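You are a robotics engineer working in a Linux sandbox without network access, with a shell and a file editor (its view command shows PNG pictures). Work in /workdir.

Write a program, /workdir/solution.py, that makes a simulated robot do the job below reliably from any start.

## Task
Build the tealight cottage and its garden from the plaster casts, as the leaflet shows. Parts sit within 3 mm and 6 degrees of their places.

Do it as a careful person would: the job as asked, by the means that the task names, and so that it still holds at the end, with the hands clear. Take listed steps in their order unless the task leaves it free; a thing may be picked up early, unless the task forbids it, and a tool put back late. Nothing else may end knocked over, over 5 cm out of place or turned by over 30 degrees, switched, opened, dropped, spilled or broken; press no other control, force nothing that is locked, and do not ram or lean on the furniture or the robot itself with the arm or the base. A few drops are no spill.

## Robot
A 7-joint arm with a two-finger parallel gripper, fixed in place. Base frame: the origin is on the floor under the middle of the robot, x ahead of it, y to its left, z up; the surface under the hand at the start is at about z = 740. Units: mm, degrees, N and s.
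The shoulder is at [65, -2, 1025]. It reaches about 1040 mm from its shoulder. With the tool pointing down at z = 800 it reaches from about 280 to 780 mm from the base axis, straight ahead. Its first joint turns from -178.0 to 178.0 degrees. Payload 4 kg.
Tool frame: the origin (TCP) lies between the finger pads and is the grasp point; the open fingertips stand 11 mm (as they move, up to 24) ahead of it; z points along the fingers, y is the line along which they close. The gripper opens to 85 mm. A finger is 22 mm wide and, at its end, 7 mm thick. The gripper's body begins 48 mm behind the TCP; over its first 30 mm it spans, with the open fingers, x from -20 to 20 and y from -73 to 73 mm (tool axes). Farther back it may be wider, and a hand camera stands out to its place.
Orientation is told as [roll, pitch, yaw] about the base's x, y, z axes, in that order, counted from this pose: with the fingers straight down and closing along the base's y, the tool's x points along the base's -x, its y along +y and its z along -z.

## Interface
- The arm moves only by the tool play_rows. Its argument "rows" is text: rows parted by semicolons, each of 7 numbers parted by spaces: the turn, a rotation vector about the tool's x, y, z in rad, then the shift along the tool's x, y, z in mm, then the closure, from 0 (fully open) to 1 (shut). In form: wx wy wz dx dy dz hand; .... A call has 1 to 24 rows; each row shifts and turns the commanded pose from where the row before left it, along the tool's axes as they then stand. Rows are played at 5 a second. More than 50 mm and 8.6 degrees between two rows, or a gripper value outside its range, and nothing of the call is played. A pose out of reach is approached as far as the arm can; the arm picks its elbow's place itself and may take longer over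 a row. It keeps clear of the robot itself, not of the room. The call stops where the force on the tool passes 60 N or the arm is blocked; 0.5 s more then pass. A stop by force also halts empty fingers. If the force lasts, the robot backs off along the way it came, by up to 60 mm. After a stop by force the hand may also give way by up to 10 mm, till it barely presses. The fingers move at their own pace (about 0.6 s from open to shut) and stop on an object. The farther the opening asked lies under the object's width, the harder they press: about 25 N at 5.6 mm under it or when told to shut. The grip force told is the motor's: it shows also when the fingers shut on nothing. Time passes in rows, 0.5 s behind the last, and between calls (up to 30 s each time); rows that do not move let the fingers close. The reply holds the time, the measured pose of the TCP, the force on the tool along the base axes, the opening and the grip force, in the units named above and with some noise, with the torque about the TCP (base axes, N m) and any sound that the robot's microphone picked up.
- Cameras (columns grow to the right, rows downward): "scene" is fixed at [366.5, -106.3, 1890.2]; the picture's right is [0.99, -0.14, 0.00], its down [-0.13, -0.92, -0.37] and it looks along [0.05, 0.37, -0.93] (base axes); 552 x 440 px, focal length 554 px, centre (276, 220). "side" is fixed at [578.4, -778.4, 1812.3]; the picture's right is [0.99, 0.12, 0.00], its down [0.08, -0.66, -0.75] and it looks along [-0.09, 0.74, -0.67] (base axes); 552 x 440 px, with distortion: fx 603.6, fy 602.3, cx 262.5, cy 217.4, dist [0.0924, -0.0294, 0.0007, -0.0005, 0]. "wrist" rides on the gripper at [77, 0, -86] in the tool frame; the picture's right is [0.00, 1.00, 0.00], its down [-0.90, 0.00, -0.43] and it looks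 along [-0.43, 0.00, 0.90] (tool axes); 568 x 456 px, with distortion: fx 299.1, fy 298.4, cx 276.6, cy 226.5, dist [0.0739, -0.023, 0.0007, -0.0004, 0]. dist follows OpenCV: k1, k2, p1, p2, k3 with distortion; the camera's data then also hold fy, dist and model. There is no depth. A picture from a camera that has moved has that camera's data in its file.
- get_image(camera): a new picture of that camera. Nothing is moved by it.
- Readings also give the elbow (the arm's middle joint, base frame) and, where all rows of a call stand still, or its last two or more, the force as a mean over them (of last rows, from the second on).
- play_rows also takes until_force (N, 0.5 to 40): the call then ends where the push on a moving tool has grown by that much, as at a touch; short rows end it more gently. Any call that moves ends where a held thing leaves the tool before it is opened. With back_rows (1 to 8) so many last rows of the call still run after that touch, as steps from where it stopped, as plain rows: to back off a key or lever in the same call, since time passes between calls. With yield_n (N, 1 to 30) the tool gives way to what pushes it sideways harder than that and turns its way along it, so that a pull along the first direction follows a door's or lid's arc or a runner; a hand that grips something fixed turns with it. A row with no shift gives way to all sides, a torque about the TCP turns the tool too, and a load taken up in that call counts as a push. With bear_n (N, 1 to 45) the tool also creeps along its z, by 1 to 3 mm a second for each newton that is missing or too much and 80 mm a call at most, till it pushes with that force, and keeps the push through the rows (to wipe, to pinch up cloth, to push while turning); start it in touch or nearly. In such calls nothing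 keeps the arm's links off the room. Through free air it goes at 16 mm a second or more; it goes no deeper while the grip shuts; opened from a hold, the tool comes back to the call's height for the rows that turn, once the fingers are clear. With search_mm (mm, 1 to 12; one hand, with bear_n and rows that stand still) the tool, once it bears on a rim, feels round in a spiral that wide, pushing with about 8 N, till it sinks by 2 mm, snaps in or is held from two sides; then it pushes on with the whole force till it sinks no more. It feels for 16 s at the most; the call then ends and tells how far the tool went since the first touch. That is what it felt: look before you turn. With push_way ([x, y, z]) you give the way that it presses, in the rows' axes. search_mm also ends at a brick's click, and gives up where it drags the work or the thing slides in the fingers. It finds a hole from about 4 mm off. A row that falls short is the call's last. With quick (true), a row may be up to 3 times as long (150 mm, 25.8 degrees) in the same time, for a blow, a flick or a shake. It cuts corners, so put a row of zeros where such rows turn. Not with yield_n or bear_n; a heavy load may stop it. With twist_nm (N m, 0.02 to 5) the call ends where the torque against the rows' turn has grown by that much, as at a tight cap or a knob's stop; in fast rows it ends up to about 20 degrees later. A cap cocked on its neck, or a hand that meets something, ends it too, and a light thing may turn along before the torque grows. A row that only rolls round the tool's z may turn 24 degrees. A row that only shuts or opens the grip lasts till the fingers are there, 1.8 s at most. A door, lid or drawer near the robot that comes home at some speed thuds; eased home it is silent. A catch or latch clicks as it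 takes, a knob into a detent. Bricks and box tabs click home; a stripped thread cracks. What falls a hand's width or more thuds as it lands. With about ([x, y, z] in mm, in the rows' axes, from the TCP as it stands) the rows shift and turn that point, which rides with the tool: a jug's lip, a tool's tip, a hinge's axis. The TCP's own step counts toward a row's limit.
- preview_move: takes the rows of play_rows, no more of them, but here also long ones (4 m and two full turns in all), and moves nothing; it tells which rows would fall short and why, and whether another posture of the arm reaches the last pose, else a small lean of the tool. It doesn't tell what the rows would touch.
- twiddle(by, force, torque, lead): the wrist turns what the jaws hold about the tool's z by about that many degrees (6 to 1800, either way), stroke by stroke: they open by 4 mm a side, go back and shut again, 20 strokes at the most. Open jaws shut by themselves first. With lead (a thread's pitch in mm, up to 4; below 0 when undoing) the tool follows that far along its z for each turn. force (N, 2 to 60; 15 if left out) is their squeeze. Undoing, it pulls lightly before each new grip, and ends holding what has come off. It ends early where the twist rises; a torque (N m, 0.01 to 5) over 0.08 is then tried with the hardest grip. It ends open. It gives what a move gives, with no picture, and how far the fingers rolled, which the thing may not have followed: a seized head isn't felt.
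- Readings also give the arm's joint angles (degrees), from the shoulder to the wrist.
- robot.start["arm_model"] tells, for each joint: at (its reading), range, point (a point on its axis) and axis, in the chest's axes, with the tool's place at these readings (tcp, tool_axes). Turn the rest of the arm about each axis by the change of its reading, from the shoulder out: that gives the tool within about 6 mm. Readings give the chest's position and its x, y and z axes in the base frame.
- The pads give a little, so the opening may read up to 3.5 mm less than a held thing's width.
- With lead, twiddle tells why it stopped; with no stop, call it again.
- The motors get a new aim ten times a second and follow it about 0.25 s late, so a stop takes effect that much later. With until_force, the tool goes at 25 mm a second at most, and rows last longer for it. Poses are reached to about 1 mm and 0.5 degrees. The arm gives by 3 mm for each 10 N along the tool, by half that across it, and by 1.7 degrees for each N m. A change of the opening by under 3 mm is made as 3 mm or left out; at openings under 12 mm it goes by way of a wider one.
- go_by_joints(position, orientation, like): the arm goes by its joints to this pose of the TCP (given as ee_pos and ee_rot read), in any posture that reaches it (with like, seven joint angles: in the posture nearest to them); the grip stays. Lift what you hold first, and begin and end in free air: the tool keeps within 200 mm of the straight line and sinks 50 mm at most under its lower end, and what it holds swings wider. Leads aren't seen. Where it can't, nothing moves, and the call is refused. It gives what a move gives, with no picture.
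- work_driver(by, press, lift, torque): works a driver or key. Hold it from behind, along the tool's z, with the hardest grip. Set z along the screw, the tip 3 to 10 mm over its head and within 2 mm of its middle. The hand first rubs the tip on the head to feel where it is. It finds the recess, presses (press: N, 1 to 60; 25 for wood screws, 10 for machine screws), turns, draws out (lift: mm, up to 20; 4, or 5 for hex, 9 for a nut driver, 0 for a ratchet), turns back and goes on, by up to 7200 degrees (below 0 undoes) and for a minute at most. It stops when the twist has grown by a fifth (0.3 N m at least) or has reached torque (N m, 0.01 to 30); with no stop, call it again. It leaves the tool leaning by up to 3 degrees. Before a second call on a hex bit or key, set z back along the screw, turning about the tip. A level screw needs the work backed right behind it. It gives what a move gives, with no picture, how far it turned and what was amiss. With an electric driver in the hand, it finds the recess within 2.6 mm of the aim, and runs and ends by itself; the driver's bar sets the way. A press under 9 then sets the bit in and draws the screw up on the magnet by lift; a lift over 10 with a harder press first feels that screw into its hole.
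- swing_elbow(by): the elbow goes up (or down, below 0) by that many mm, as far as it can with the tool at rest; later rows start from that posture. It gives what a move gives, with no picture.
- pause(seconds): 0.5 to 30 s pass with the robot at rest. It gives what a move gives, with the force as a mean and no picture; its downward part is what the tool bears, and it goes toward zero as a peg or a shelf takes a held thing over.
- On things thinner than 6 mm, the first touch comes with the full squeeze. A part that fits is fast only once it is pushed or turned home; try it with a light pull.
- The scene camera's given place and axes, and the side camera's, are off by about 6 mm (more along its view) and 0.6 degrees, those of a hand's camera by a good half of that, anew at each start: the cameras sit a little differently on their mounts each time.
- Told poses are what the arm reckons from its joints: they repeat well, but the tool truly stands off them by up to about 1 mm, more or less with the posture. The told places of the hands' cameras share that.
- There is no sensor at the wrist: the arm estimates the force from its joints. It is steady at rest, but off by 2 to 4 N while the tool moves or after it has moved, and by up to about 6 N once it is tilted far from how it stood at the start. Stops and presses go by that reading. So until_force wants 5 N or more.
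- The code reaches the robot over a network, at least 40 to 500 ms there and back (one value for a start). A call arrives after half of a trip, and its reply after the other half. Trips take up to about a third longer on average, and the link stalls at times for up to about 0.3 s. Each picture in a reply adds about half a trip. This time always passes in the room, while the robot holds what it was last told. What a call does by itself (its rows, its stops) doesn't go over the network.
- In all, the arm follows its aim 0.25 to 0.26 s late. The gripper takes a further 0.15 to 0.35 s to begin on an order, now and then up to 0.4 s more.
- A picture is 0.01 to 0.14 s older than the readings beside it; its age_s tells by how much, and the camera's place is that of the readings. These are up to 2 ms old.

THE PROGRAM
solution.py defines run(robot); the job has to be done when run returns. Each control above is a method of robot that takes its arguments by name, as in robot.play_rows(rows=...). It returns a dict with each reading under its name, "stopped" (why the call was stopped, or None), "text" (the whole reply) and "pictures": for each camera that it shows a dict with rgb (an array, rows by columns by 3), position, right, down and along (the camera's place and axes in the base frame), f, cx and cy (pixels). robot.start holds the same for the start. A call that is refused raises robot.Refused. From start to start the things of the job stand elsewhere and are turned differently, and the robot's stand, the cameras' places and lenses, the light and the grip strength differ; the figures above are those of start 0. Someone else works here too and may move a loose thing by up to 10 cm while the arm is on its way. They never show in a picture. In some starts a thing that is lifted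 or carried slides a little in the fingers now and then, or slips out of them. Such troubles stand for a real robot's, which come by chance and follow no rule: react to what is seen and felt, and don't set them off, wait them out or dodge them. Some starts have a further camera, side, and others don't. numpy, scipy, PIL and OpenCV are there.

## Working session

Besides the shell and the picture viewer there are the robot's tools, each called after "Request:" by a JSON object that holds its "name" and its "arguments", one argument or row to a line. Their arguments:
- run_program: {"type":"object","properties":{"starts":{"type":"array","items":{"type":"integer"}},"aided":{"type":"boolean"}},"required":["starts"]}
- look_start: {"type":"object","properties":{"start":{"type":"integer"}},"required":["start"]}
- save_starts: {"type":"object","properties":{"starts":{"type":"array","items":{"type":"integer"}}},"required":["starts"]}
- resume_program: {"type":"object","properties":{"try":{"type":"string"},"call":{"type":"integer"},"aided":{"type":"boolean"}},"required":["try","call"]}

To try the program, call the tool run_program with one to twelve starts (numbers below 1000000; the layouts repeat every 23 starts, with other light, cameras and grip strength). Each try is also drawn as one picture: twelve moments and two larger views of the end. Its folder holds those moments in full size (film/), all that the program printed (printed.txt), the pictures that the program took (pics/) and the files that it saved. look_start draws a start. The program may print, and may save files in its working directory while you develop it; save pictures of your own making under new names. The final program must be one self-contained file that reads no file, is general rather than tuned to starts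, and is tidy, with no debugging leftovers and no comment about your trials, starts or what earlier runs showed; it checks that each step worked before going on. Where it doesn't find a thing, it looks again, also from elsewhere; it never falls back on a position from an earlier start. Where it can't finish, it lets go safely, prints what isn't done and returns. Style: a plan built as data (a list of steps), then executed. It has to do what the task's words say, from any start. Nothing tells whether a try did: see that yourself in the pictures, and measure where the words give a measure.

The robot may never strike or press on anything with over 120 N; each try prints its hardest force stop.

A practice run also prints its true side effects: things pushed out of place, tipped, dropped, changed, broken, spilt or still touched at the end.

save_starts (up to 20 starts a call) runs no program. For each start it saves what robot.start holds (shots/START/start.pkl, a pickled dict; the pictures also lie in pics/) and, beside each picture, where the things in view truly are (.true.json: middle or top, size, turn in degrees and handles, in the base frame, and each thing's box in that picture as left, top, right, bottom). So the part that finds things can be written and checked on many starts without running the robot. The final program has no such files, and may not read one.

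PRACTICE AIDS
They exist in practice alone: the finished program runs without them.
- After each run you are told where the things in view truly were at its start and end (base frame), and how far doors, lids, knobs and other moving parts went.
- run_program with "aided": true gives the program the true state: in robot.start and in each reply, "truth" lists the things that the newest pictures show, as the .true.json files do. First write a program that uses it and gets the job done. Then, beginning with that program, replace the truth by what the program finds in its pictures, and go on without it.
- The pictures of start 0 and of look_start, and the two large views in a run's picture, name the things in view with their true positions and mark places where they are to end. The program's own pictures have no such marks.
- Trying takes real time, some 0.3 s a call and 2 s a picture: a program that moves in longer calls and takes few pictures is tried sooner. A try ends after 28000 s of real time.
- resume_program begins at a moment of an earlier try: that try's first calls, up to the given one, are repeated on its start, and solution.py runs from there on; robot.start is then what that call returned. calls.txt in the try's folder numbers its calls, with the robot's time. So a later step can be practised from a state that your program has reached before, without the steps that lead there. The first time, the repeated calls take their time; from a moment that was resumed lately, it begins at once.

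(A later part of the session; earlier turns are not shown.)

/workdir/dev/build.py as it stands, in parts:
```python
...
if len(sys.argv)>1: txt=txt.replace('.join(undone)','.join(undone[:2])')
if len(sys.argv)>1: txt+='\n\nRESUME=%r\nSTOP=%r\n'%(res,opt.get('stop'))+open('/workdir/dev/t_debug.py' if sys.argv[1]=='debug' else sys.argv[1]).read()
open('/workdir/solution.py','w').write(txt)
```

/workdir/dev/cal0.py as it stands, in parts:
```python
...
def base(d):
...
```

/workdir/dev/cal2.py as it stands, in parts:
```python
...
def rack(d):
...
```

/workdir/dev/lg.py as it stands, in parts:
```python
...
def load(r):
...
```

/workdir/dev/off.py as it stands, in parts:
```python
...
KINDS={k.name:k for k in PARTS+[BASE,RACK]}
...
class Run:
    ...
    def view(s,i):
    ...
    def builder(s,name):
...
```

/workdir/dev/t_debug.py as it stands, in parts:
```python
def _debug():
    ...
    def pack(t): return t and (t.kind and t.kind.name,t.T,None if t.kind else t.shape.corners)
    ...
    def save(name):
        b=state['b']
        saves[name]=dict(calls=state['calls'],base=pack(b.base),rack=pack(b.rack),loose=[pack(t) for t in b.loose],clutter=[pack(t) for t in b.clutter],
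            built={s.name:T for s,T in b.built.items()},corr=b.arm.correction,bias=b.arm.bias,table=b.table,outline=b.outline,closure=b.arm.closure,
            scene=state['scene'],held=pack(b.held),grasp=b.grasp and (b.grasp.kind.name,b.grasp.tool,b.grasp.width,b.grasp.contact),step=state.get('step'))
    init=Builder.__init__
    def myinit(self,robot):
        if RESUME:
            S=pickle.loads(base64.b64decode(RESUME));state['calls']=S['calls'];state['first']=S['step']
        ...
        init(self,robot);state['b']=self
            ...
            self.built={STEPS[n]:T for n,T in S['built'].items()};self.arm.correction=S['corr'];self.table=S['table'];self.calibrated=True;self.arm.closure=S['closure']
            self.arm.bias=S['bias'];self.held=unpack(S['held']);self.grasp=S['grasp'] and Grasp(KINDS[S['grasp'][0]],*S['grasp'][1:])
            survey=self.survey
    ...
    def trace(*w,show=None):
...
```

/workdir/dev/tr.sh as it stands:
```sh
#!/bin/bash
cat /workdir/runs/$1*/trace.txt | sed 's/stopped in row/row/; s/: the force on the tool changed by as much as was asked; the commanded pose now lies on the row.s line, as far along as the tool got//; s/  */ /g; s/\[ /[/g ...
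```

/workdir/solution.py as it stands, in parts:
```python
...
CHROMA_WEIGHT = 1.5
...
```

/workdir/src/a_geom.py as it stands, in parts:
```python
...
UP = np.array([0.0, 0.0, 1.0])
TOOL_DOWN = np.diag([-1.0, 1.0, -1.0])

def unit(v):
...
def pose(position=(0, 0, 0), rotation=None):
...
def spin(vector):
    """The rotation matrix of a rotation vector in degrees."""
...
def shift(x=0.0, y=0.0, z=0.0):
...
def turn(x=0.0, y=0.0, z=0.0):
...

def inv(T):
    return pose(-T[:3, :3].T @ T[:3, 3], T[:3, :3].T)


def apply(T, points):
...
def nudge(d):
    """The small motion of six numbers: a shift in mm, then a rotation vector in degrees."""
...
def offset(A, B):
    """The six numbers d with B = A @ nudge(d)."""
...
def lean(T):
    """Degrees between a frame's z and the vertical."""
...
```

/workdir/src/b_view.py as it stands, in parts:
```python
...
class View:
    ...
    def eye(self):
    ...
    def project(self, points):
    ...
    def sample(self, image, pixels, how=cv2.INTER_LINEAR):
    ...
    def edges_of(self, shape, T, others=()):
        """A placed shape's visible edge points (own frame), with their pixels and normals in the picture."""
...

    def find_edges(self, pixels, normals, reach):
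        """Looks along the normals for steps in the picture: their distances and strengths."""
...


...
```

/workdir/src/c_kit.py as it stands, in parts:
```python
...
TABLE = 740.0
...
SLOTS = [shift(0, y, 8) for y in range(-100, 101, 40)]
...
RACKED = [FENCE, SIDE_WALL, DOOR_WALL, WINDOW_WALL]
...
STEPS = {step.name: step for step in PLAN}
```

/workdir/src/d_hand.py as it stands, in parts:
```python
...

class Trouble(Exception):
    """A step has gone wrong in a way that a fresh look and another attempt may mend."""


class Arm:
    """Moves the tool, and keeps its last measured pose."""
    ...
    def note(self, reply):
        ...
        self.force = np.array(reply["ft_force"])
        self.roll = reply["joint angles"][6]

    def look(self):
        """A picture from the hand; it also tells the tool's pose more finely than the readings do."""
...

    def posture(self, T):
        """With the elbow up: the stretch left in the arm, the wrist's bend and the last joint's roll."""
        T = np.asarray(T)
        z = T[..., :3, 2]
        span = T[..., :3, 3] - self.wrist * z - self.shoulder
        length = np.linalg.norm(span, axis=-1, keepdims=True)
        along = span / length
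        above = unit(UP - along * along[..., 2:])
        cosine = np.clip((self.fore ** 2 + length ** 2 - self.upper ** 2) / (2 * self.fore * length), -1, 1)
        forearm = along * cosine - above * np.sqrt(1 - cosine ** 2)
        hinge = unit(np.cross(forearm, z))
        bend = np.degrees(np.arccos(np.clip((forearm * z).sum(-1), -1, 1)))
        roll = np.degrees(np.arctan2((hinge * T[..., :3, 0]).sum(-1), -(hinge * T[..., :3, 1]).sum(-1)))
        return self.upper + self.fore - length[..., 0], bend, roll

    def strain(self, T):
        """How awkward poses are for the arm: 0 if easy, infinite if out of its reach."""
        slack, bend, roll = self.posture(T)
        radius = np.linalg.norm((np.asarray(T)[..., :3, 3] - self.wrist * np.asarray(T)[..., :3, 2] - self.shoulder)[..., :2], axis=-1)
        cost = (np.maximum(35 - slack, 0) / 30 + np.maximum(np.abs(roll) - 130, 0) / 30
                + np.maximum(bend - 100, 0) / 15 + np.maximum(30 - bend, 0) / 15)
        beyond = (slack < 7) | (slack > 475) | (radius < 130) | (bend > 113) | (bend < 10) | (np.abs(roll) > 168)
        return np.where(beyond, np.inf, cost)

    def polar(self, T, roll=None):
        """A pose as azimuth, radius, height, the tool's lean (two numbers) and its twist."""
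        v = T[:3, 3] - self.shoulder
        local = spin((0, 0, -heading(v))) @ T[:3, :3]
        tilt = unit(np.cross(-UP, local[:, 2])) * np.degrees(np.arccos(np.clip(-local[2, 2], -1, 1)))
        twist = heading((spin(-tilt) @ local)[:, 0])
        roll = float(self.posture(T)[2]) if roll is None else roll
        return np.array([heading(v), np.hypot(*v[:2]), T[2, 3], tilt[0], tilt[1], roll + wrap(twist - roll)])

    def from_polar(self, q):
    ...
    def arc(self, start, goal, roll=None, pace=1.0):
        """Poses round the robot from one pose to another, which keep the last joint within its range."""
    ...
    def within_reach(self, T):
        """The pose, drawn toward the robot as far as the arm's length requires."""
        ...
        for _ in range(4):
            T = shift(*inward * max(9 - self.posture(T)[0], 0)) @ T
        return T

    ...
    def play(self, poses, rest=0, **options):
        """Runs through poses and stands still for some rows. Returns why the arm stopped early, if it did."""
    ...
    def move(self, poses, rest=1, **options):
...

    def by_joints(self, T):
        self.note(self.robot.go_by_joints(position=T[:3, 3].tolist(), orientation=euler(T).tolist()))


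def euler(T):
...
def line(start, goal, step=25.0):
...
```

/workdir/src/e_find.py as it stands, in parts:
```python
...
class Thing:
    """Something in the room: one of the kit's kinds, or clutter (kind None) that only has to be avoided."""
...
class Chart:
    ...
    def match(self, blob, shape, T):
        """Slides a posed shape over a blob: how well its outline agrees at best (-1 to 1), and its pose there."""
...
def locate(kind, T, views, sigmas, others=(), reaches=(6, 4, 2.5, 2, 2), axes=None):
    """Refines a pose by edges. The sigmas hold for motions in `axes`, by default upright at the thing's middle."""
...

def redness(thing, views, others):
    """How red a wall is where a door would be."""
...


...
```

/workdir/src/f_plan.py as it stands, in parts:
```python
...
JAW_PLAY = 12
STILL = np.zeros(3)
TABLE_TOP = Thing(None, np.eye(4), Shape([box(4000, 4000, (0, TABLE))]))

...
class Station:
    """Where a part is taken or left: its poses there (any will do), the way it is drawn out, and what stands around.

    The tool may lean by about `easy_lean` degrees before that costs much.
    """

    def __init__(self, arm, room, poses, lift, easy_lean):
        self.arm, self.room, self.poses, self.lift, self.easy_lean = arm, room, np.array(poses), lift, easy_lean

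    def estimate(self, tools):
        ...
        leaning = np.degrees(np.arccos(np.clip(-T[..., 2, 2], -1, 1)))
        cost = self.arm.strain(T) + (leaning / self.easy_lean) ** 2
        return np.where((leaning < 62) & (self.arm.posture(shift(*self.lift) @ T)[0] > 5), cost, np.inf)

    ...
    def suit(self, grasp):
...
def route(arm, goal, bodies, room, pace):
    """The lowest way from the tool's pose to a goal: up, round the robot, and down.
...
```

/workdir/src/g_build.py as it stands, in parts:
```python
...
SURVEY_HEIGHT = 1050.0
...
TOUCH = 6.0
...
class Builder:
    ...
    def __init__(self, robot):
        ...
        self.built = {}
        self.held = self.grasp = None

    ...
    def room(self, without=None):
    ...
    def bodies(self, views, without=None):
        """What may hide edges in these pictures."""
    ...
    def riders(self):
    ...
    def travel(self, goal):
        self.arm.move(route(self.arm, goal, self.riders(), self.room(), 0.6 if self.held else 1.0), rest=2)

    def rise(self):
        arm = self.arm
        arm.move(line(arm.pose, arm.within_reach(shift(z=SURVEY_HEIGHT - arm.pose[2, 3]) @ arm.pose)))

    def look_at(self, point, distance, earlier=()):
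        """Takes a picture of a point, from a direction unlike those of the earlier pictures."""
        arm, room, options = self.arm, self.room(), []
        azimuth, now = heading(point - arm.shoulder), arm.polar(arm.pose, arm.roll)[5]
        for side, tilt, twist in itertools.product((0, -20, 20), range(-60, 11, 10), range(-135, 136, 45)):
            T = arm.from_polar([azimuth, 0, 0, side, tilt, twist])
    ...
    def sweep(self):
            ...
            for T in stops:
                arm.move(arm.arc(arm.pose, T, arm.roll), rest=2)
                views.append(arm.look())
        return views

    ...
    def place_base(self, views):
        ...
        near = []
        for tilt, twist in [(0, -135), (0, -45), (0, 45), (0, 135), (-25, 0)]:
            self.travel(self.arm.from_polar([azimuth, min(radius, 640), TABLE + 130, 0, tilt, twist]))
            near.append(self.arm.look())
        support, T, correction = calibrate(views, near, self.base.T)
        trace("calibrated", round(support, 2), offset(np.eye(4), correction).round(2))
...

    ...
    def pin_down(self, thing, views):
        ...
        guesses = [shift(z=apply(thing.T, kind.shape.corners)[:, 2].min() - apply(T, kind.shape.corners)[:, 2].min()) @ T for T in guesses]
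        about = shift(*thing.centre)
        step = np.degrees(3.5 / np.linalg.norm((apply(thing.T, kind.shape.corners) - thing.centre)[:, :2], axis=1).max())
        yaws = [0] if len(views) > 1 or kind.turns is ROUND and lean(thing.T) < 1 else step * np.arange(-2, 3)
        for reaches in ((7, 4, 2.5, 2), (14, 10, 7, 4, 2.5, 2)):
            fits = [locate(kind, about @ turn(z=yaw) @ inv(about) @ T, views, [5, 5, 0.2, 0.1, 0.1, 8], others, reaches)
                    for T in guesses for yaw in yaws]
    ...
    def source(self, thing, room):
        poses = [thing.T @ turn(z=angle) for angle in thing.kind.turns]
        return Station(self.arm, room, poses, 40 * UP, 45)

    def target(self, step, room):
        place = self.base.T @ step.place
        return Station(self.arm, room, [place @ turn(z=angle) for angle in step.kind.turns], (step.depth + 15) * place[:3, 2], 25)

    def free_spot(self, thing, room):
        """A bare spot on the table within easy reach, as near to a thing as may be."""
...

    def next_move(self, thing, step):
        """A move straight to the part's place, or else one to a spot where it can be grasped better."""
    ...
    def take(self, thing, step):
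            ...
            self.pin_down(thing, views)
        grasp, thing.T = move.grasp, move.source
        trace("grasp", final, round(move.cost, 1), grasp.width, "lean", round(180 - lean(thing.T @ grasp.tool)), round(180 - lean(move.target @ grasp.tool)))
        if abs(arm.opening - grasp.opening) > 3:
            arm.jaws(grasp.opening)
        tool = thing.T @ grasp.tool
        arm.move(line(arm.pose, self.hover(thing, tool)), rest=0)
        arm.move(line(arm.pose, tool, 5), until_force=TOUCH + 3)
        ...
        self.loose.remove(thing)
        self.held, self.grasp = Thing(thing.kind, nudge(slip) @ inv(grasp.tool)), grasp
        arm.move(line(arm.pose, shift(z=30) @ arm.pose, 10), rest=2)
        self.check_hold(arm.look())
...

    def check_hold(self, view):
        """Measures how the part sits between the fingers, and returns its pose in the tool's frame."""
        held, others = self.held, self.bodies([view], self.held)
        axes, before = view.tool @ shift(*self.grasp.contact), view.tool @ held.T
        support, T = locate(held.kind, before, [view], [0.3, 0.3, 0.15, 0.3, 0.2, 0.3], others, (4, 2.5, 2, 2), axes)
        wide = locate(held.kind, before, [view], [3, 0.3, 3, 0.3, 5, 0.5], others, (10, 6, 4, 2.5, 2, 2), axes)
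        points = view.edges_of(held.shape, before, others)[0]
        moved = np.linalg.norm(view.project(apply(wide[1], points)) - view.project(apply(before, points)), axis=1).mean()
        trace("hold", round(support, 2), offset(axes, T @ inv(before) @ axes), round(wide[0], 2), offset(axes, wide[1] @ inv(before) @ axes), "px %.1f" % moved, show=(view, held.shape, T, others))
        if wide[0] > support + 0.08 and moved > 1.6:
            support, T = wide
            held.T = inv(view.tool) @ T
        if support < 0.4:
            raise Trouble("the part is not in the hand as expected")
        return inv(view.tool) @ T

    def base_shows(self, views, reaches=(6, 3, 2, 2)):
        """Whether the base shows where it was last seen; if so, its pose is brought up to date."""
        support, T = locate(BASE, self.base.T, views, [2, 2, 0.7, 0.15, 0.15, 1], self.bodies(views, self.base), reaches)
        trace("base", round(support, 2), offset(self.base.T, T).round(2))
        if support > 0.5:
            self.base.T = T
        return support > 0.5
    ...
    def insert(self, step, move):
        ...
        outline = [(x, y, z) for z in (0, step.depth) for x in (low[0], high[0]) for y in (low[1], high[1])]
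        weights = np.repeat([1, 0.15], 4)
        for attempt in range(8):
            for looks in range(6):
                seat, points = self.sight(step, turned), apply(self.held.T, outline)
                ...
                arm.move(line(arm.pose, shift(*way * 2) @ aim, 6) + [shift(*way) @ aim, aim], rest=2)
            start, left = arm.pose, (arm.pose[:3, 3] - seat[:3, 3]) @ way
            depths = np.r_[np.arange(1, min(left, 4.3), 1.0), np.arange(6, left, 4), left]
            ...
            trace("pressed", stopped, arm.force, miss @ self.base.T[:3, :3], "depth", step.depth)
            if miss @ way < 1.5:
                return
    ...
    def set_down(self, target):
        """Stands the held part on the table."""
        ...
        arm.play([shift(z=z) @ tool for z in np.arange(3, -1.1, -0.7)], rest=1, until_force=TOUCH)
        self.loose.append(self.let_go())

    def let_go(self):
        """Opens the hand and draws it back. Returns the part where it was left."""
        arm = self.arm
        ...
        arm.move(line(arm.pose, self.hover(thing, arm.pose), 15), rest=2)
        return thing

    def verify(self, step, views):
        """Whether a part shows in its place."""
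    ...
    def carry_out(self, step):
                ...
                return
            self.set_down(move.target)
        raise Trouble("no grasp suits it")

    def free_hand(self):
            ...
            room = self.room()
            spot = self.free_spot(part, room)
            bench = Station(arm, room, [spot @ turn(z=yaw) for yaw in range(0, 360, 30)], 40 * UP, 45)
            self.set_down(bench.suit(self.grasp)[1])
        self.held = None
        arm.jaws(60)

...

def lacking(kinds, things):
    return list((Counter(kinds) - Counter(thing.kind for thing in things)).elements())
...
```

View /workdir/view/a.png

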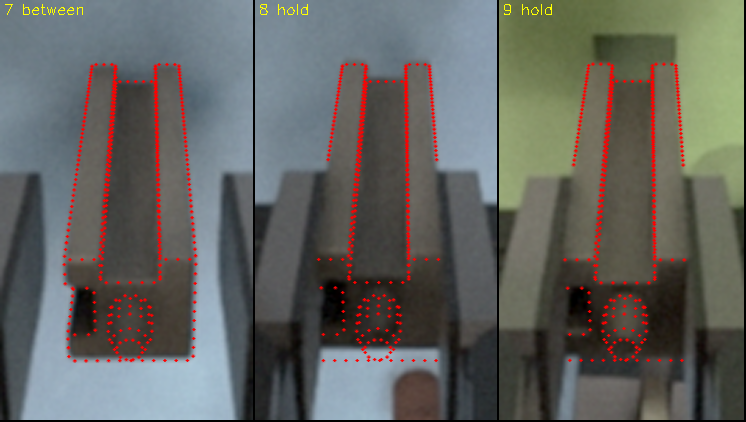

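```bash
cd /workdir; python3 - <<'E'
p='src/d_hand.py';s=open(p).read()
a=s.index('    def posture(self, T):');b=s.index('    def polar(')
s=s[:a]+'''    def posture(self, T):
        """How the arm stands at some poses, with its elbow up."""
        T = np.asarray(T)
        z = T[..., :3, 2]
        span = T[..., :3, 3] - self.wrist * z - self.shoulder
        length = np.linalg.norm(span, axis=-1, keepdims=True)
        along = span / length
        above = unit(UP - along * along[..., 2:])
        cosine = np.clip((self.fore ** 2 + length ** 2 - self.upper ** 2) / (2 * self.fore * length), -1, 1)
        forearm = along * cosine - above * np.sqrt(1 - cosine ** 2)
        hinge = np.cross(forearm, z)
        straight = (forearm * z).sum(-1)
        return Posture(slack=self.upper + self.fore - length[..., 0],
                       radius=np.linalg.norm(span[..., :2], axis=-1),
                       elbow=self.shoulder[2] + span[..., 2] - self.fore * forearm[..., 2],
                       bend=np.degrees(np.arccos(np.clip(straight, -1, 1))),
                       nod=np.degrees(np.arctan2((hinge * np.cross(above, along)).sum(-1), straight)),
                       roll=np.degrees(np.arctan2((hinge * T[..., :3, 0]).sum(-1), -(hinge * T[..., :3, 1]).sum(-1))))

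    def strain(self, T):
        """How awkward poses are for the arm: 0 if easy, infinite if out of its reach or apt to flip the wrist."""
        slack, radius, _, bend, nod, roll = self.posture(T)
        cost = (np.maximum(35 - slack, 0) / 30 + np.maximum(np.abs(roll) - 130, 0) / 30
                + np.maximum(bend - 100, 0) / 15 + np.maximum(32 - nod, 0) / 12)
        beyond = (slack < 7) | (slack > 460) | (radius < 130) | (bend > 113) | (nod < 12) | (np.abs(roll) > 165)
        return np.where(beyond, np.inf, cost)

'''+s[b:]
s=s.replace("float(self.posture(T)[2])","float(self.posture(T).roll)").replace("self.posture(T)[0]","self.posture(T).slack")
s=s.replace('''class Trouble(''','''# The stretch left in the arm, the wrist's distance from the first axis, the elbow's height, the wrist's
# bend (in all, and in the arm's plane) and the last joint's roll.
Posture = namedtuple("Posture", "slack radius elbow bend nod roll")


class Trouble(''')
s=s.replace('''        self.roll = reply["joint angles"][6]
''','''        self.bend, self.roll = reply["joint angles"][5:]
        self.elbow = reply["elbow"][2]
''')
s=s.replace('''    def by_joints(self, T):
        self.note(self.robot.go_by_joints(position=T[:3, 3].tolist(), orientation=euler(T).tolist()))
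''','''    def raise_elbow(self):
        """The elbow drifts sideways as the arm moves; this puts it back up."""
        sag = float(self.posture(self.pose).elbow - self.elbow)
        if sag > 8:
            self.note(self.robot.swing_elbow(by=round(sag) + 10))
            trace("elbow", round(sag), round(float(self.posture(self.pose).elbow - self.elbow)))

    def unwind(self):
        """Brings an arm that has got into a twisted posture back to a plain one, high over the table."""
        azimuth = self.polar(self.pose)[0]
        T = self.from_polar([azimuth, 430, 1150, 0, 0, 0])
        self.note(self.robot.go_by_joints(position=T[:3, 3].tolist(), orientation=euler(T).tolist(),
                                          like=[azimuth, 15, 0, 75, 0, 90, 0]))
''')
open(p,'w').write(s)
p='src/f_plan.py';s=open(p).read()
s=s.replace("self.arm.posture(shift(*self.lift) @ T)[0]","self.arm.posture(shift(*self.lift) @ T).slack")
open(p,'w').write(s)
p='src/g_build.py';s=open(p).read()
s=s.replace('''        self.arm.move(route(self.arm, goal, self.riders(), self.room(), 0.6 if self.held else 1.0), rest=2)
''','''        self.arm.move(route(self.arm, goal, self.riders(), self.room(), 0.6 if self.held else 1.0), rest=2)
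        self.arm.raise_elbow()
''')
s=s.replace('''        arm.move(line(arm.pose, arm.within_reach(shift(z=SURVEY_HEIGHT - arm.pose[2, 3]) @ arm.pose)))
''','''        stopped = arm.play(line(arm.pose, arm.within_reach(shift(z=SURVEY_HEIGHT - arm.pose[2, 3]) @ arm.pose)), rest=1)
        if stopped or arm.bend < 5:
            arm.unwind()
''')
s=s.replace('''                arm.move(arm.arc(arm.pose, T, arm.roll), rest=2)
''','''                arm.move(arm.arc(arm.pose, T, arm.roll), rest=2)
                arm.raise_elbow()
''')
s=s.replace('''        for tilt, twist in [(0, -135), (0, -45), (0, 45), (0, 135), (-25, 0)]:
            self.travel(self.arm.from_polar([azimuth, min(radius, 640), TABLE + 130, 0, tilt, twist]))
            near.append(self.arm.look())
''','''        for twist in (-135, -45, 45, 135):
            self.travel(self.arm.from_polar([azimuth, min(radius, 640), TABLE + 130, 0, 0, twist]))
            near.append(self.arm.look())
        near.append(self.look_at(self.base.centre, 230, near))
''')
open(p,'w').write(s)
E
cat > /tmp/a.py <<'E'
exec(open('/workdir/dev/off.py').read())
arm=Arm(type('R',(),dict(start=pickle.load(open('/workdir/shots/0/start.pkl','rb')))))
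print(arm.upper,arm.fore,arm.wrist,arm.posture(arm.pose),arm.elbow,arm.bend)
for r in (250,300,350,450,600,700,720): print(r,np.array(arm.posture(arm.from_polar([20,r,780,0,0,0]))))
def sharpness(view,pixels,normals):
    prof=[sum(view.sample(view.tones,pixels+s*normals+k*normals[...,::-1]*(1,-1)) for k in(-1.3,0,1.3))/3 for s in (-1,1)]
    d=prof[1]-prof[0];st=np.sqrt(d[...,0]**2+CHROMA_WEIGHT*(d[...,1:]**2).sum(-1))
    return st
import matplotlib
E
python3 /tmp/a.py 2>&1 | tail -12
```

```text
420.705062959789 314.4731626069227 309.5007269781446 Posture(slack=185.29650365369537, radius=442.60406565485954, elbow=1422.7767540595407, bend=76.94511731985111, nod=76.94510607118092, roll=103.20032282627763) 1423.0 76.9
250 [ 476.94  250.   1398.73   10.48   10.48   -0.  ]
300 [ 428.28  300.   1390.31   16.95   16.95   -0.  ]
350 [ 379.25  350.   1378.96   23.01   23.01   -0.  ]
450 [ 280.55  450.   1347.4    34.91   34.91    0.  ]
600 [ 131.7   600.   1269.56   55.07   55.07   -0.  ]
700 [  32.19  700.   1168.16   75.51   75.51   -0.  ]
720 [  12.28  720.   1127.89   82.99   82.99   -0.  ]
Traceback (most recent call last):
  File "/tmp/a.py", line 9, in <module>
    import matplotlib
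ModuleNotFoundError: No module named 'matplotlib'
```

```bash
cd /workdir; python3 - <<'E'
p='src/b_view.py';s=open(p).read()
s=s.replace('''    def find_edges(self''','''    def contrast(self, pixels, normals):
        """How much the picture changes across these places."""
        along = normals[..., ::-1] * (1, -1)
        step = sum(side * self.sample(self.tones, pixels + side * normals + k * along) for side in (-1, 1) for k in (-1.3, 0, 1.3)) / 3
        return np.sqrt(step[..., 0] ** 2 + CHROMA_WEIGHT * (step[..., 1:] ** 2).sum(-1))

    def find_edges(self''')
open(p,'w').write(s)
E
cat > /tmp/b.py <<'E'
exec(open('/workdir/dev/off.py').read())
import re
D=np.arange(-3,12.1,0.25)
def curve(view,shape,T,way,mode):
    points,pixels,normals,weights=view.edges_of(shape,T)
    world=apply(T,points)
    rate=np.abs(((view.project(world+way)-pixels)*normals).sum(1))
    weights=weights*np.minimum(rate,0.8)**2
    P=view.project(world+D[:,None,None]*way)
    c=view.contrast(P,normals)
    side=np.maximum(view.contrast(P+2*normals,normals),0)*0.5+0.5*view.contrast(P-2*normals,normals)
    peak=np.maximum(c-side,0)
    g=[c**2/(c**2+8**2),peak/(peak+3),peak/(c+4)][mode]
    return g@weights/weights.sum()
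for r in sys.argv[1:]:
    R=Run(r);print(r)
    out=None
    for l in open(R.d+'/trace.txt'):
        m=re.match(r'\[(\d+)/(\d+)\] (\w+) (.*)',l)
        if l.startswith('grasp'): ln=l.split('lean')[1].strip()
        if not m: continue
        k,vi,what=int(m[1]),int(m[2]),m[3]
        if what=='pin': kind=KINDS[m[4].split(' [')[0]]
        if what=='between':
            if out: print(out)
            H=inv(R.tools[vi])@R.shows[k][3];first=True;out='%s %s:'%(kind.name[:6],ln);n=0
        if what=='hold' and n<5:
            if first:
                H1=inv(R.tools[vi])@R.shows[k][3];d=offset(np.eye(4),H1@inv(H));H=nudge(d*(0,1,0,1,0,1))@H;first=False
            v=R.view(vi);n+=1
            c=curve(v,kind.shape,v.tool@H,v.tool[:3,2],2);b=c.argmax();z=c[np.abs(D)<=0.5].max();o=c[np.abs(D-D[b])>1.5].max()
            out+=' | %.1f %d/%d/%d'%(D[b],100*c[b],100*z,100*o)
    print(out)
E
python3 /tmp/b.py 014 015_start2 015_start3
```

```text
014
tealig 0 0: | 0.2 34/34/14 | 0.2 41/41/16 | 0.0 36/36/18
post 30 30: | -0.5 48/48/17 | 0.0 38/38/25 | -0.2 38/38/23 | 0.0 42/42/18 | 0.0 38/38/24
post 0 0: | 0.0 44/44/11 | 0.2 42/42/12 | 0.0 36/36/19
post 10 10: | 0.0 48/48/12 | 0.2 48/48/17 | 0.2 51/51/19
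post 0 0: | 0.2 36/36/13 | 0.0 42/42/13 | 0.2 38/38/17 | 0.2 36/36/17 | 0.2 37/37/15
window 0 0: | -0.2 61/61/20 | -0.2 48/48/21 | -0.2 52/52/21 | -0.2 50/50/21 | -0.2 50/50/19
side w 0 0: | -0.8 46/43/22 | -1.0 29/23/23 | -1.8 32/26/21 | 1.8 30/19/25 | -1.8 30/29/15
side w 0 0: | 0.0 52/52/29 | -1.5 40/30/30 | -1.0 44/35/27 | -1.2 43/30/21
door w 0 0: | 0.0 77/77/19 | 0.0 72/72/17 | 0.0 72/72/23 | 0.0 71/71/23
gable 0 0: | 0.2 51/51/19 | 0.0 44/44/22 | 0.2 46/46/18 | 0.0 48/48/22 | 0.2 47/47/19
gable 0 0: | -0.2 47/47/18 | -0.2 46/46/15 | -0.2 46/46/15 | -0.2 47/47/17
ridge 0 0: | 0.0 60/60/23 | 0.0 65/65/23 | 0.0 61/61/22
slab 20 20: | 0.0 43/43/13 | 0.0 44/44/12
slab 30 8: | 0.0 59/59/9 | 0.2 62/62/17 | 0.0 61/61/18
slab 10 10: | -0.5 47/47/15 | -0.2 51/51/16
slab 30 8: | -0.2 63/63/28 | 0.2 49/49/20 | 0.0 50/50/19 | 0.0 51/51/31
chimne 0 0: | -0.2 50/50/16 | 0.0 48/48/15 | 0.0 50/50/17 | 0.0 49/49/17
chimne 0 0: | 0.0 55/55/16 | 0.2 53/53/19 | 0.2 53/53/16 | 0.2 50/50/13 | 0.2 48/48/13
fence 0 0: | -0.2 38/38/27 | -0.5 31/31/31 | -0.5 31/31/26 | 0.5 30/30/28 | 0.5 29/29/27
fence 0 0: | -0.5 42/42/28 | 0.0 46/46/25 | 0.0 34/34/23 | -0.2 40/40/27
fir 0 0: | -0.2 48/48/12 | 0.0 50/50/10 | 0.0 51/51/11 | 0.0 54/54/13 | 0.0 54/54/14
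fir 0 0: | -0.2 50/50/11 | 0.0 48/48/12 | 0.0 35/35/15 | 0.0 34/34/14
015_start2
tealig 20 20: | 0.8 31/29/14 | -0.2 40/40/15 | 0.0 43/43/17 | 0.0 43/43/18 | 0.0 40/40/16
post 0 0: | 0.2 43/43/16 | 0.5 55/55/13 | 0.5 50/50/16 | 0.5 48/48/14 | 0.5 50/50/14
post 0 0: | 0.0 62/62/13 | 0.0 46/46/11 | 0.0 46/46/18 | 0.0 46/46/13 | 0.0 47/47/20
post 0 0: | -0.5 51/51/8 | -0.5 45/45/10 | -0.5 47/47/22 | -0.5 44/44/13 | -0.5 47/47/21
post 0 0: | 0.0 47/47/10 | 0.0 62/62/20 | -0.2 52/52/16 | 0.0 50/50/15 | 0.0 53/53/15
window 0 0: | 1.2 49/46/35 | 0.2 49/49/17 | 1.2 38/37/31 | -0.2 37/37/31 | 0.2 37/37/18
side w 0 0: | -0.2 73/73/12 | -0.5 74/74/12 | -0.2 47/47/35 | -0.5 65/65/20 | -0.8 51/47/22
side w 0 0: | -0.2 72/72/26 | -0.5 75/75/19 | 0.0 48/48/31 | -0.5 70/70/15 | 0.0 44/44/40
side w 0 0: | -2.5 42/40/40 | -0.5 63/63/20 | -0.5 63/63/18 | -0.5 64/64/25
door w 0 0: | 0.5 49/49/34 | -0.2 40/40/30 | -0.2 39/39/24
gable 0 0: | 0.0 51/51/16 | 0.0 50/50/15 | 0.0 55/55/16
gable 0 0: | 0.0 39/39/18 | 0.0 46/46/25 | 0.0 48/48/23 | 0.0 48/48/23
015_start3
tealig 20 20: | 0.8 28/27/13 | 0.0 37/37/18 | 0.0 34/34/14
post 0 0: | 1.8 33/10/11 | 1.5 31/8/16 | 1.8 31/9/23 | 1.8 28/8/20 | 1.8 30/9/20
post 0 0: | 0.0 29/29/11 | -0.2 45/45/11 | -0.2 41/41/13 | -0.2 43/43/14 | -0.2 41/41/13
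post 0 0: | 0.2 40/40/10 | 0.2 43/43/12 | 0.2 40/40/16 | 0.2 41/41/17 | 0.2 41/41/11
post 10 10: | 0.8 43/39/10 | 0.8 54/54/19 | 0.8 43/42/15 | 0.8 45/43/14 | 0.8 44/42/17
window 0 0: | -0.2 57/57/15 | -0.2 60/60/18 | -0.2 58/58/19 | -0.2 54/54/21
side w 0 0: | 0.0 61/61/15 | 0.0 41/41/14 | -0.2 42/42/20 | -0.2 44/44/20
side w 0 0: | 0.0 57/57/16 | 5.5 45/8/17 | 5.2 52/6/18 | 5.2 43/6/23 | 5.5 37/8/26
side w 0 0: | -0.2 40/40/14 | -0.8 28/26/20 | -0.5 31/31/18 | -0.8 27/26/18 | -0.8 26/25/20
door w 0 0: | -0.2 63/63/20 | 6.5 57/13/23 | 6.5 54/8/17 | 6.2 53/9/20 | 4.2 39/13/27
door w 0 0: | 0.0 40/40/19 | 0.2 50/50/25 | 0.2 47/47/25 | 0.2 48/48/25 | 0.2 51/51/25
gable 0 0: | -0.8 45/40/19 | -0.8 44/39/20 | -0.8 42/39/19
```

```bash
cd /workdir; python3 - <<'E'
p='src/e_find.py';s=open(p).read()
s=s.replace('''def redness(''','''def slide(view, shape, T, ways, others):
    """Tries a part's outline at shifts along some directions.

    Returns how clearly it shows where it is expected, how clearly at the best shift, and that shift.
    """
    points, pixels, normals, weights = view.edges_of(shape, T, others)
    world, results = apply(T, points), [(0.0, 0.0, STILL)]
    for way in ways if len(points) else ():
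        telling = weights * np.minimum(np.abs(((view.project(world + way) - pixels) * normals).sum(1)), 0.8) ** 2
        shifts = np.arange(-5, 14, 0.25)
        moved = view.project(world + shifts[:, None, None] * way)
        before, at, behind = (view.contrast(moved + k * normals, normals) for k in (-2, 0, 2))
        scores = np.maximum(at - (before + behind) / 2, 0) / (at + 4) @ telling / telling.sum()
        results.append((scores[np.abs(shifts) <= 0.5].max(), scores.max(), shifts[scores.argmax()] * way))
    return max(results, key=lambda result: result[1])


def redness(''')
open(p,'w').write(s)
p='src/a_geom.py';s=open(p).read()
s=s.replace("TOOL_DOWN =","STILL = np.zeros(3)\nTOOL_DOWN =")
s=s.replace('''def inv(T):''','''def about(point, vector):
    """The motion that turns about a point."""
    return shift(*point) @ turn(*vector) @ shift(*-np.asarray(point))


def inv(T):''')
open(p,'w').write(s)
p='src/f_plan.py';s=open(p).read()
s=s.replace("STILL = np.zeros(3)\n","")
s=s.replace('''    The tool may lean by about `easy_lean` degrees before that costs much.
    """

    def __init__(self, arm, room, poses, lift, easy_lean):
        self.arm, self.room, self.poses, self.lift, self.easy_lean = arm, room, np.array(poses), lift, easy_lean
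''','''    The tool may lean by about `easy_lean` degrees before that costs much. At the end of the arm's
    reach, the part itself may be tipped toward the robot by one of `tips`, about its point `pivot`.
    """

    def __init__(self, arm, room, poses, lift, easy_lean, tips=(), pivot=STILL):
        self.arm, self.room, self.lift, self.easy_lean = arm, room, lift, easy_lean
        outward = (poses[0][:3, 3] - arm.shoulder) * (1, 1, 0)
        tips = [0, *tips] if np.linalg.norm(outward) > arm.upper + arm.fore - 60 and len(poses) <= 4 else [0]
        self.poses = np.array([about(apply(T, pivot), tip * np.cross(unit(outward), UP)) @ T for tip in tips for T in poses])
        self.costs = np.repeat([tip and 0.8 + 0.25 * tip for tip in tips], len(poses))
''')
s=s.replace("cost = self.arm.strain(T) + (leaning","cost = self.costs + self.arm.strain(T) + (leaning")
open(p,'w').write(s)
p='src/g_build.py';s=open(p).read()
s=s.replace('''        return Station(self.arm, room, poses, 40 * UP, 45)
''','''        return Station(self.arm, room, poses, 40 * UP, 45, (2, 4, 7, 10, 14, 18), STILL if thing.kind in RACKED else thing.shape.centre)
''')
s=s.replace('''        return Station(self.arm, room, [place @ turn(z=angle) for angle in step.kind.turns], (step.depth + 15) * place[:3, 2], 25)
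''','''        poses = [place @ turn(z=angle) for angle in step.kind.turns]
        return Station(self.arm, room, poses, (step.depth + 15) * place[:3, 2], 25, (1.5, 3, 4.5, 6, 8))
''')
s=s.replace('''        about = shift(*thing.centre)
''','').replace("about @ turn(z=yaw) @ inv(about) @ T","about(thing.centre, yaw * UP) @ T")
s=s.replace('''        grasp, thing.T = move.grasp, move.source
''','''        grasp, tool = move.grasp, move.source @ move.grasp.tool
        thing.T = likest(thing.kind, thing.T, move.source)
''').replace('''        tool = thing.T @ grasp.tool
''','')
s=s.replace('''"lean", round(180 - lean(thing.T @ grasp.tool)), round(180 - lean(move.target @ grasp.tool)))''','''"lean", round(180 - lean(tool)), round(180 - lean(move.target @ grasp.tool)), "tips", round(lean(move.source)), round(lean(move.target)))''')
s=s.replace('''        self.held, self.grasp = Thing(thing.kind, nudge(slip) @ inv(grasp.tool)), grasp
''','''        self.held, self.grasp, self.taken_at = Thing(thing.kind, nudge(slip) @ inv(grasp.tool)), grasp, tool
''').replace("self.held = self.grasp = None","self.held = self.grasp = self.taken_at = None")
a=s.index('    def check_hold(');b=s.index('    def base_shows(')
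s=s[:a]+'''    def check_hold(self, view):
        """Measures how the part sits between the fingers, and returns its pose in the tool's frame.

        It may have slid along the fingers, or downward as the tool stood at some time since the grasp.
        """
        held, others = self.held, self.bodies([view], self.held)
        if self.arm.opening < self.grasp.width - 4:
            raise Trouble("the part has slipped out of the fingers")
        angles = [0] + [np.degrees(np.arctan2(-T[2, 0], -T[2, 2])) for T in (self.taken_at, view.tool)]
        ways = [view.tool[:3, :3] @ spin((0, angle, 0)) @ UP for angle in np.linspace(min(angles), max(angles), int(np.ptp(angles) / 5) + 1)]
        expected, best, moved = slide(view, held.shape, view.tool @ held.T, ways, others)
        if best > max(1.8 * expected, expected + 0.12):
            held.T = shift(*moved @ view.tool[:3, :3]) @ held.T
            trace("SLID", (moved @ view.tool[:3, :3]).round(1), np.round(angles))
        axes = view.tool @ shift(*self.grasp.contact)
        support, T = locate(held.kind, view.tool @ held.T, [view], [0.3, 0.3, 0.2, 0.3, 0.2, 0.3], others, (4, 2.5, 2, 2), axes)
        trace("hold", round(support, 2), offset(axes, T @ inv(view.tool @ held.T) @ axes), "%.2f %.2f" % (expected, best), (moved @ view.tool[:3, :3]).round(1), show=(view, held.shape, T, others))
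        if support < 0.4 or best < 0.16:
            raise Trouble("the part is not in the hand as expected")
        return inv(view.tool) @ T

'''+s[b:]
s=s.replace('''        weights = np.repeat([1, 0.15], 4)
        for attempt in range(8):
''','''        tipped = np.tan(np.radians(lean(turned)))
        weights, drop = np.repeat([1, 0.15], 4), max(step.depth - 2 / max(tipped, 0.01), 0)
        near_enough = drop + np.clip(step.depth - 4.5, 1.5, 7)
        for attempt in range(4):
''')
s=s.replace("start, left = arm.pose, (arm.pose[:3, 3] - seat[:3, 3]) @ way","start, left = arm.pose, (arm.pose[:3, 3] - seat[:3, 3]) @ way - drop")
s=s.replace("if miss @ way < 1.5:","if miss @ way < near_enough:")
s=s.replace('''def lacking(''','''def likest(kind, T, other):
    """Of the poses in which a part looks the same, the one nearest to another pose."""
    return min((T @ turn(z=angle) for angle in kind.turns), key=lambda same: np.linalg.norm(offset(same, other)[3:]))


def lacking(''')
s=s.replace('''        arm = self.arm
        self.travel(shift(z=20) @ target @ inv(self.held.T))
        self.check_hold(arm.look())
        tool = target @ inv(self.held.T)
        arm.move(line(arm.pose, shift(z=4) @ tool, 6))
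        arm.play([shift(z=z) @ tool for z in np.arange(3, -1.1, -0.7)], rest=1, until_force=TOUCH)
''','''        arm = self.arm
        self.travel(shift(z=24) @ target @ inv(self.held.T))
        with contextlib.suppress(Trouble):
            self.check_hold(arm.look())
        tool = target @ inv(self.held.T)
        arm.move(line(arm.pose, shift(z=14) @ tool, 6))
        arm.play([shift(z=z) @ tool for z in np.r_[12:4:-2, 4:-1.1:-0.7]], rest=1, until_force=TOUCH)
''')
s=s.replace('''            self.set_down(move.target)
        raise''','''            self.loose.append(self.set_down(move.target))
        raise''').replace('''        self.loose.append(self.let_go())
''','''        self.let_go()
        return Thing(kind, target)
''').replace('''        arm = self.arm
        self.travel(shift(z=24)''','''        arm, kind = self.arm, self.held.kind
        self.travel(shift(z=24)''').replace('''        """Opens the hand and draws it back. Returns the part where it was left."""''','''        """Opens the hand and draws it back."""''').replace('''rest=2)
        return thing
''','''rest=2)
''')
s=s.replace('''            spot = self.free_spot(part, room)
            bench = Station(arm, room, [spot @ turn(z=yaw) for yaw in range(0, 360, 30)], 40 * UP, 45)
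            self.set_down(bench.suit(self.grasp)[1])
''','''            spot = self.free_spot(part, room)
            poses = [spot @ turn(z=yaw) @ rest for rest in part.kind.rests for yaw in range(0, 360, 30)]
            choices = [Station(arm, room, options, 40 * UP, 45).suit(self.grasp)[1] for options in (self.free_slots(part.kind), poses[:12], poses) if options]
            self.set_down(next(T for T in choices if T is not None))
''')
s=s.replace('''    def next_move(''','''    def free_slots(self, kind):
        """The poses in which a part of this kind could stand in the rack."""
        slots = [self.rack.T @ slot for slot in SLOTS] if self.rack and kind in RACKED else []
        return [T @ turn(z=angle) for T in slots for angle in kind.turns
                if all(np.linalg.norm((thing.centre - T[:3, 3])[:2]) > 25 for thing in self.loose)]

    def next_move(''')
open(p,'w').write(s)
p='src/0_head.py';s=open(p).read()
s="import contextlib\n"+s;open(p,'w').write(s)
p='dev/t_debug.py';s=open(p).read()
s=s.replace("held=pack(b.held),","taken=b.taken_at,held=pack(b.held),").replace("self.arm.bias=S['bias'];","self.arm.bias=S['bias'];self.taken_at=S['taken'];")
open(p,'w').write(s)
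E
cat > /tmp/a.py <<'E'
exec(open('/workdir/dev/off.py').read())
for r,n,st in [('015_start2','T1','ridge'),('015_start3','T2','right gable')]:
    R=Run(r);b=R.builder(n);st=STEPS[st];t=time.time()
    for x in b.loose:
        if x.kind is st.kind:
            c,m,f=b.next_move(x,st);print(c,f,m and (lean(m.source),180-lean(m.source@m.grasp.tool),lean(m.target),m.grasp.cost),time.time()-t)
E
python3 /tmp/a.py; python3 dev/build.py debug
```

```text
4.777452239448485 True (4.000000000000042, 11.476717645580635, 0.14973871469380987, 1.520499408412006) 5.190454959869385
4.307414319717856 True (10.000000000000085, 16.095337989962445, 0.06807759504522018, 0.015) 0.9317448139190674
```

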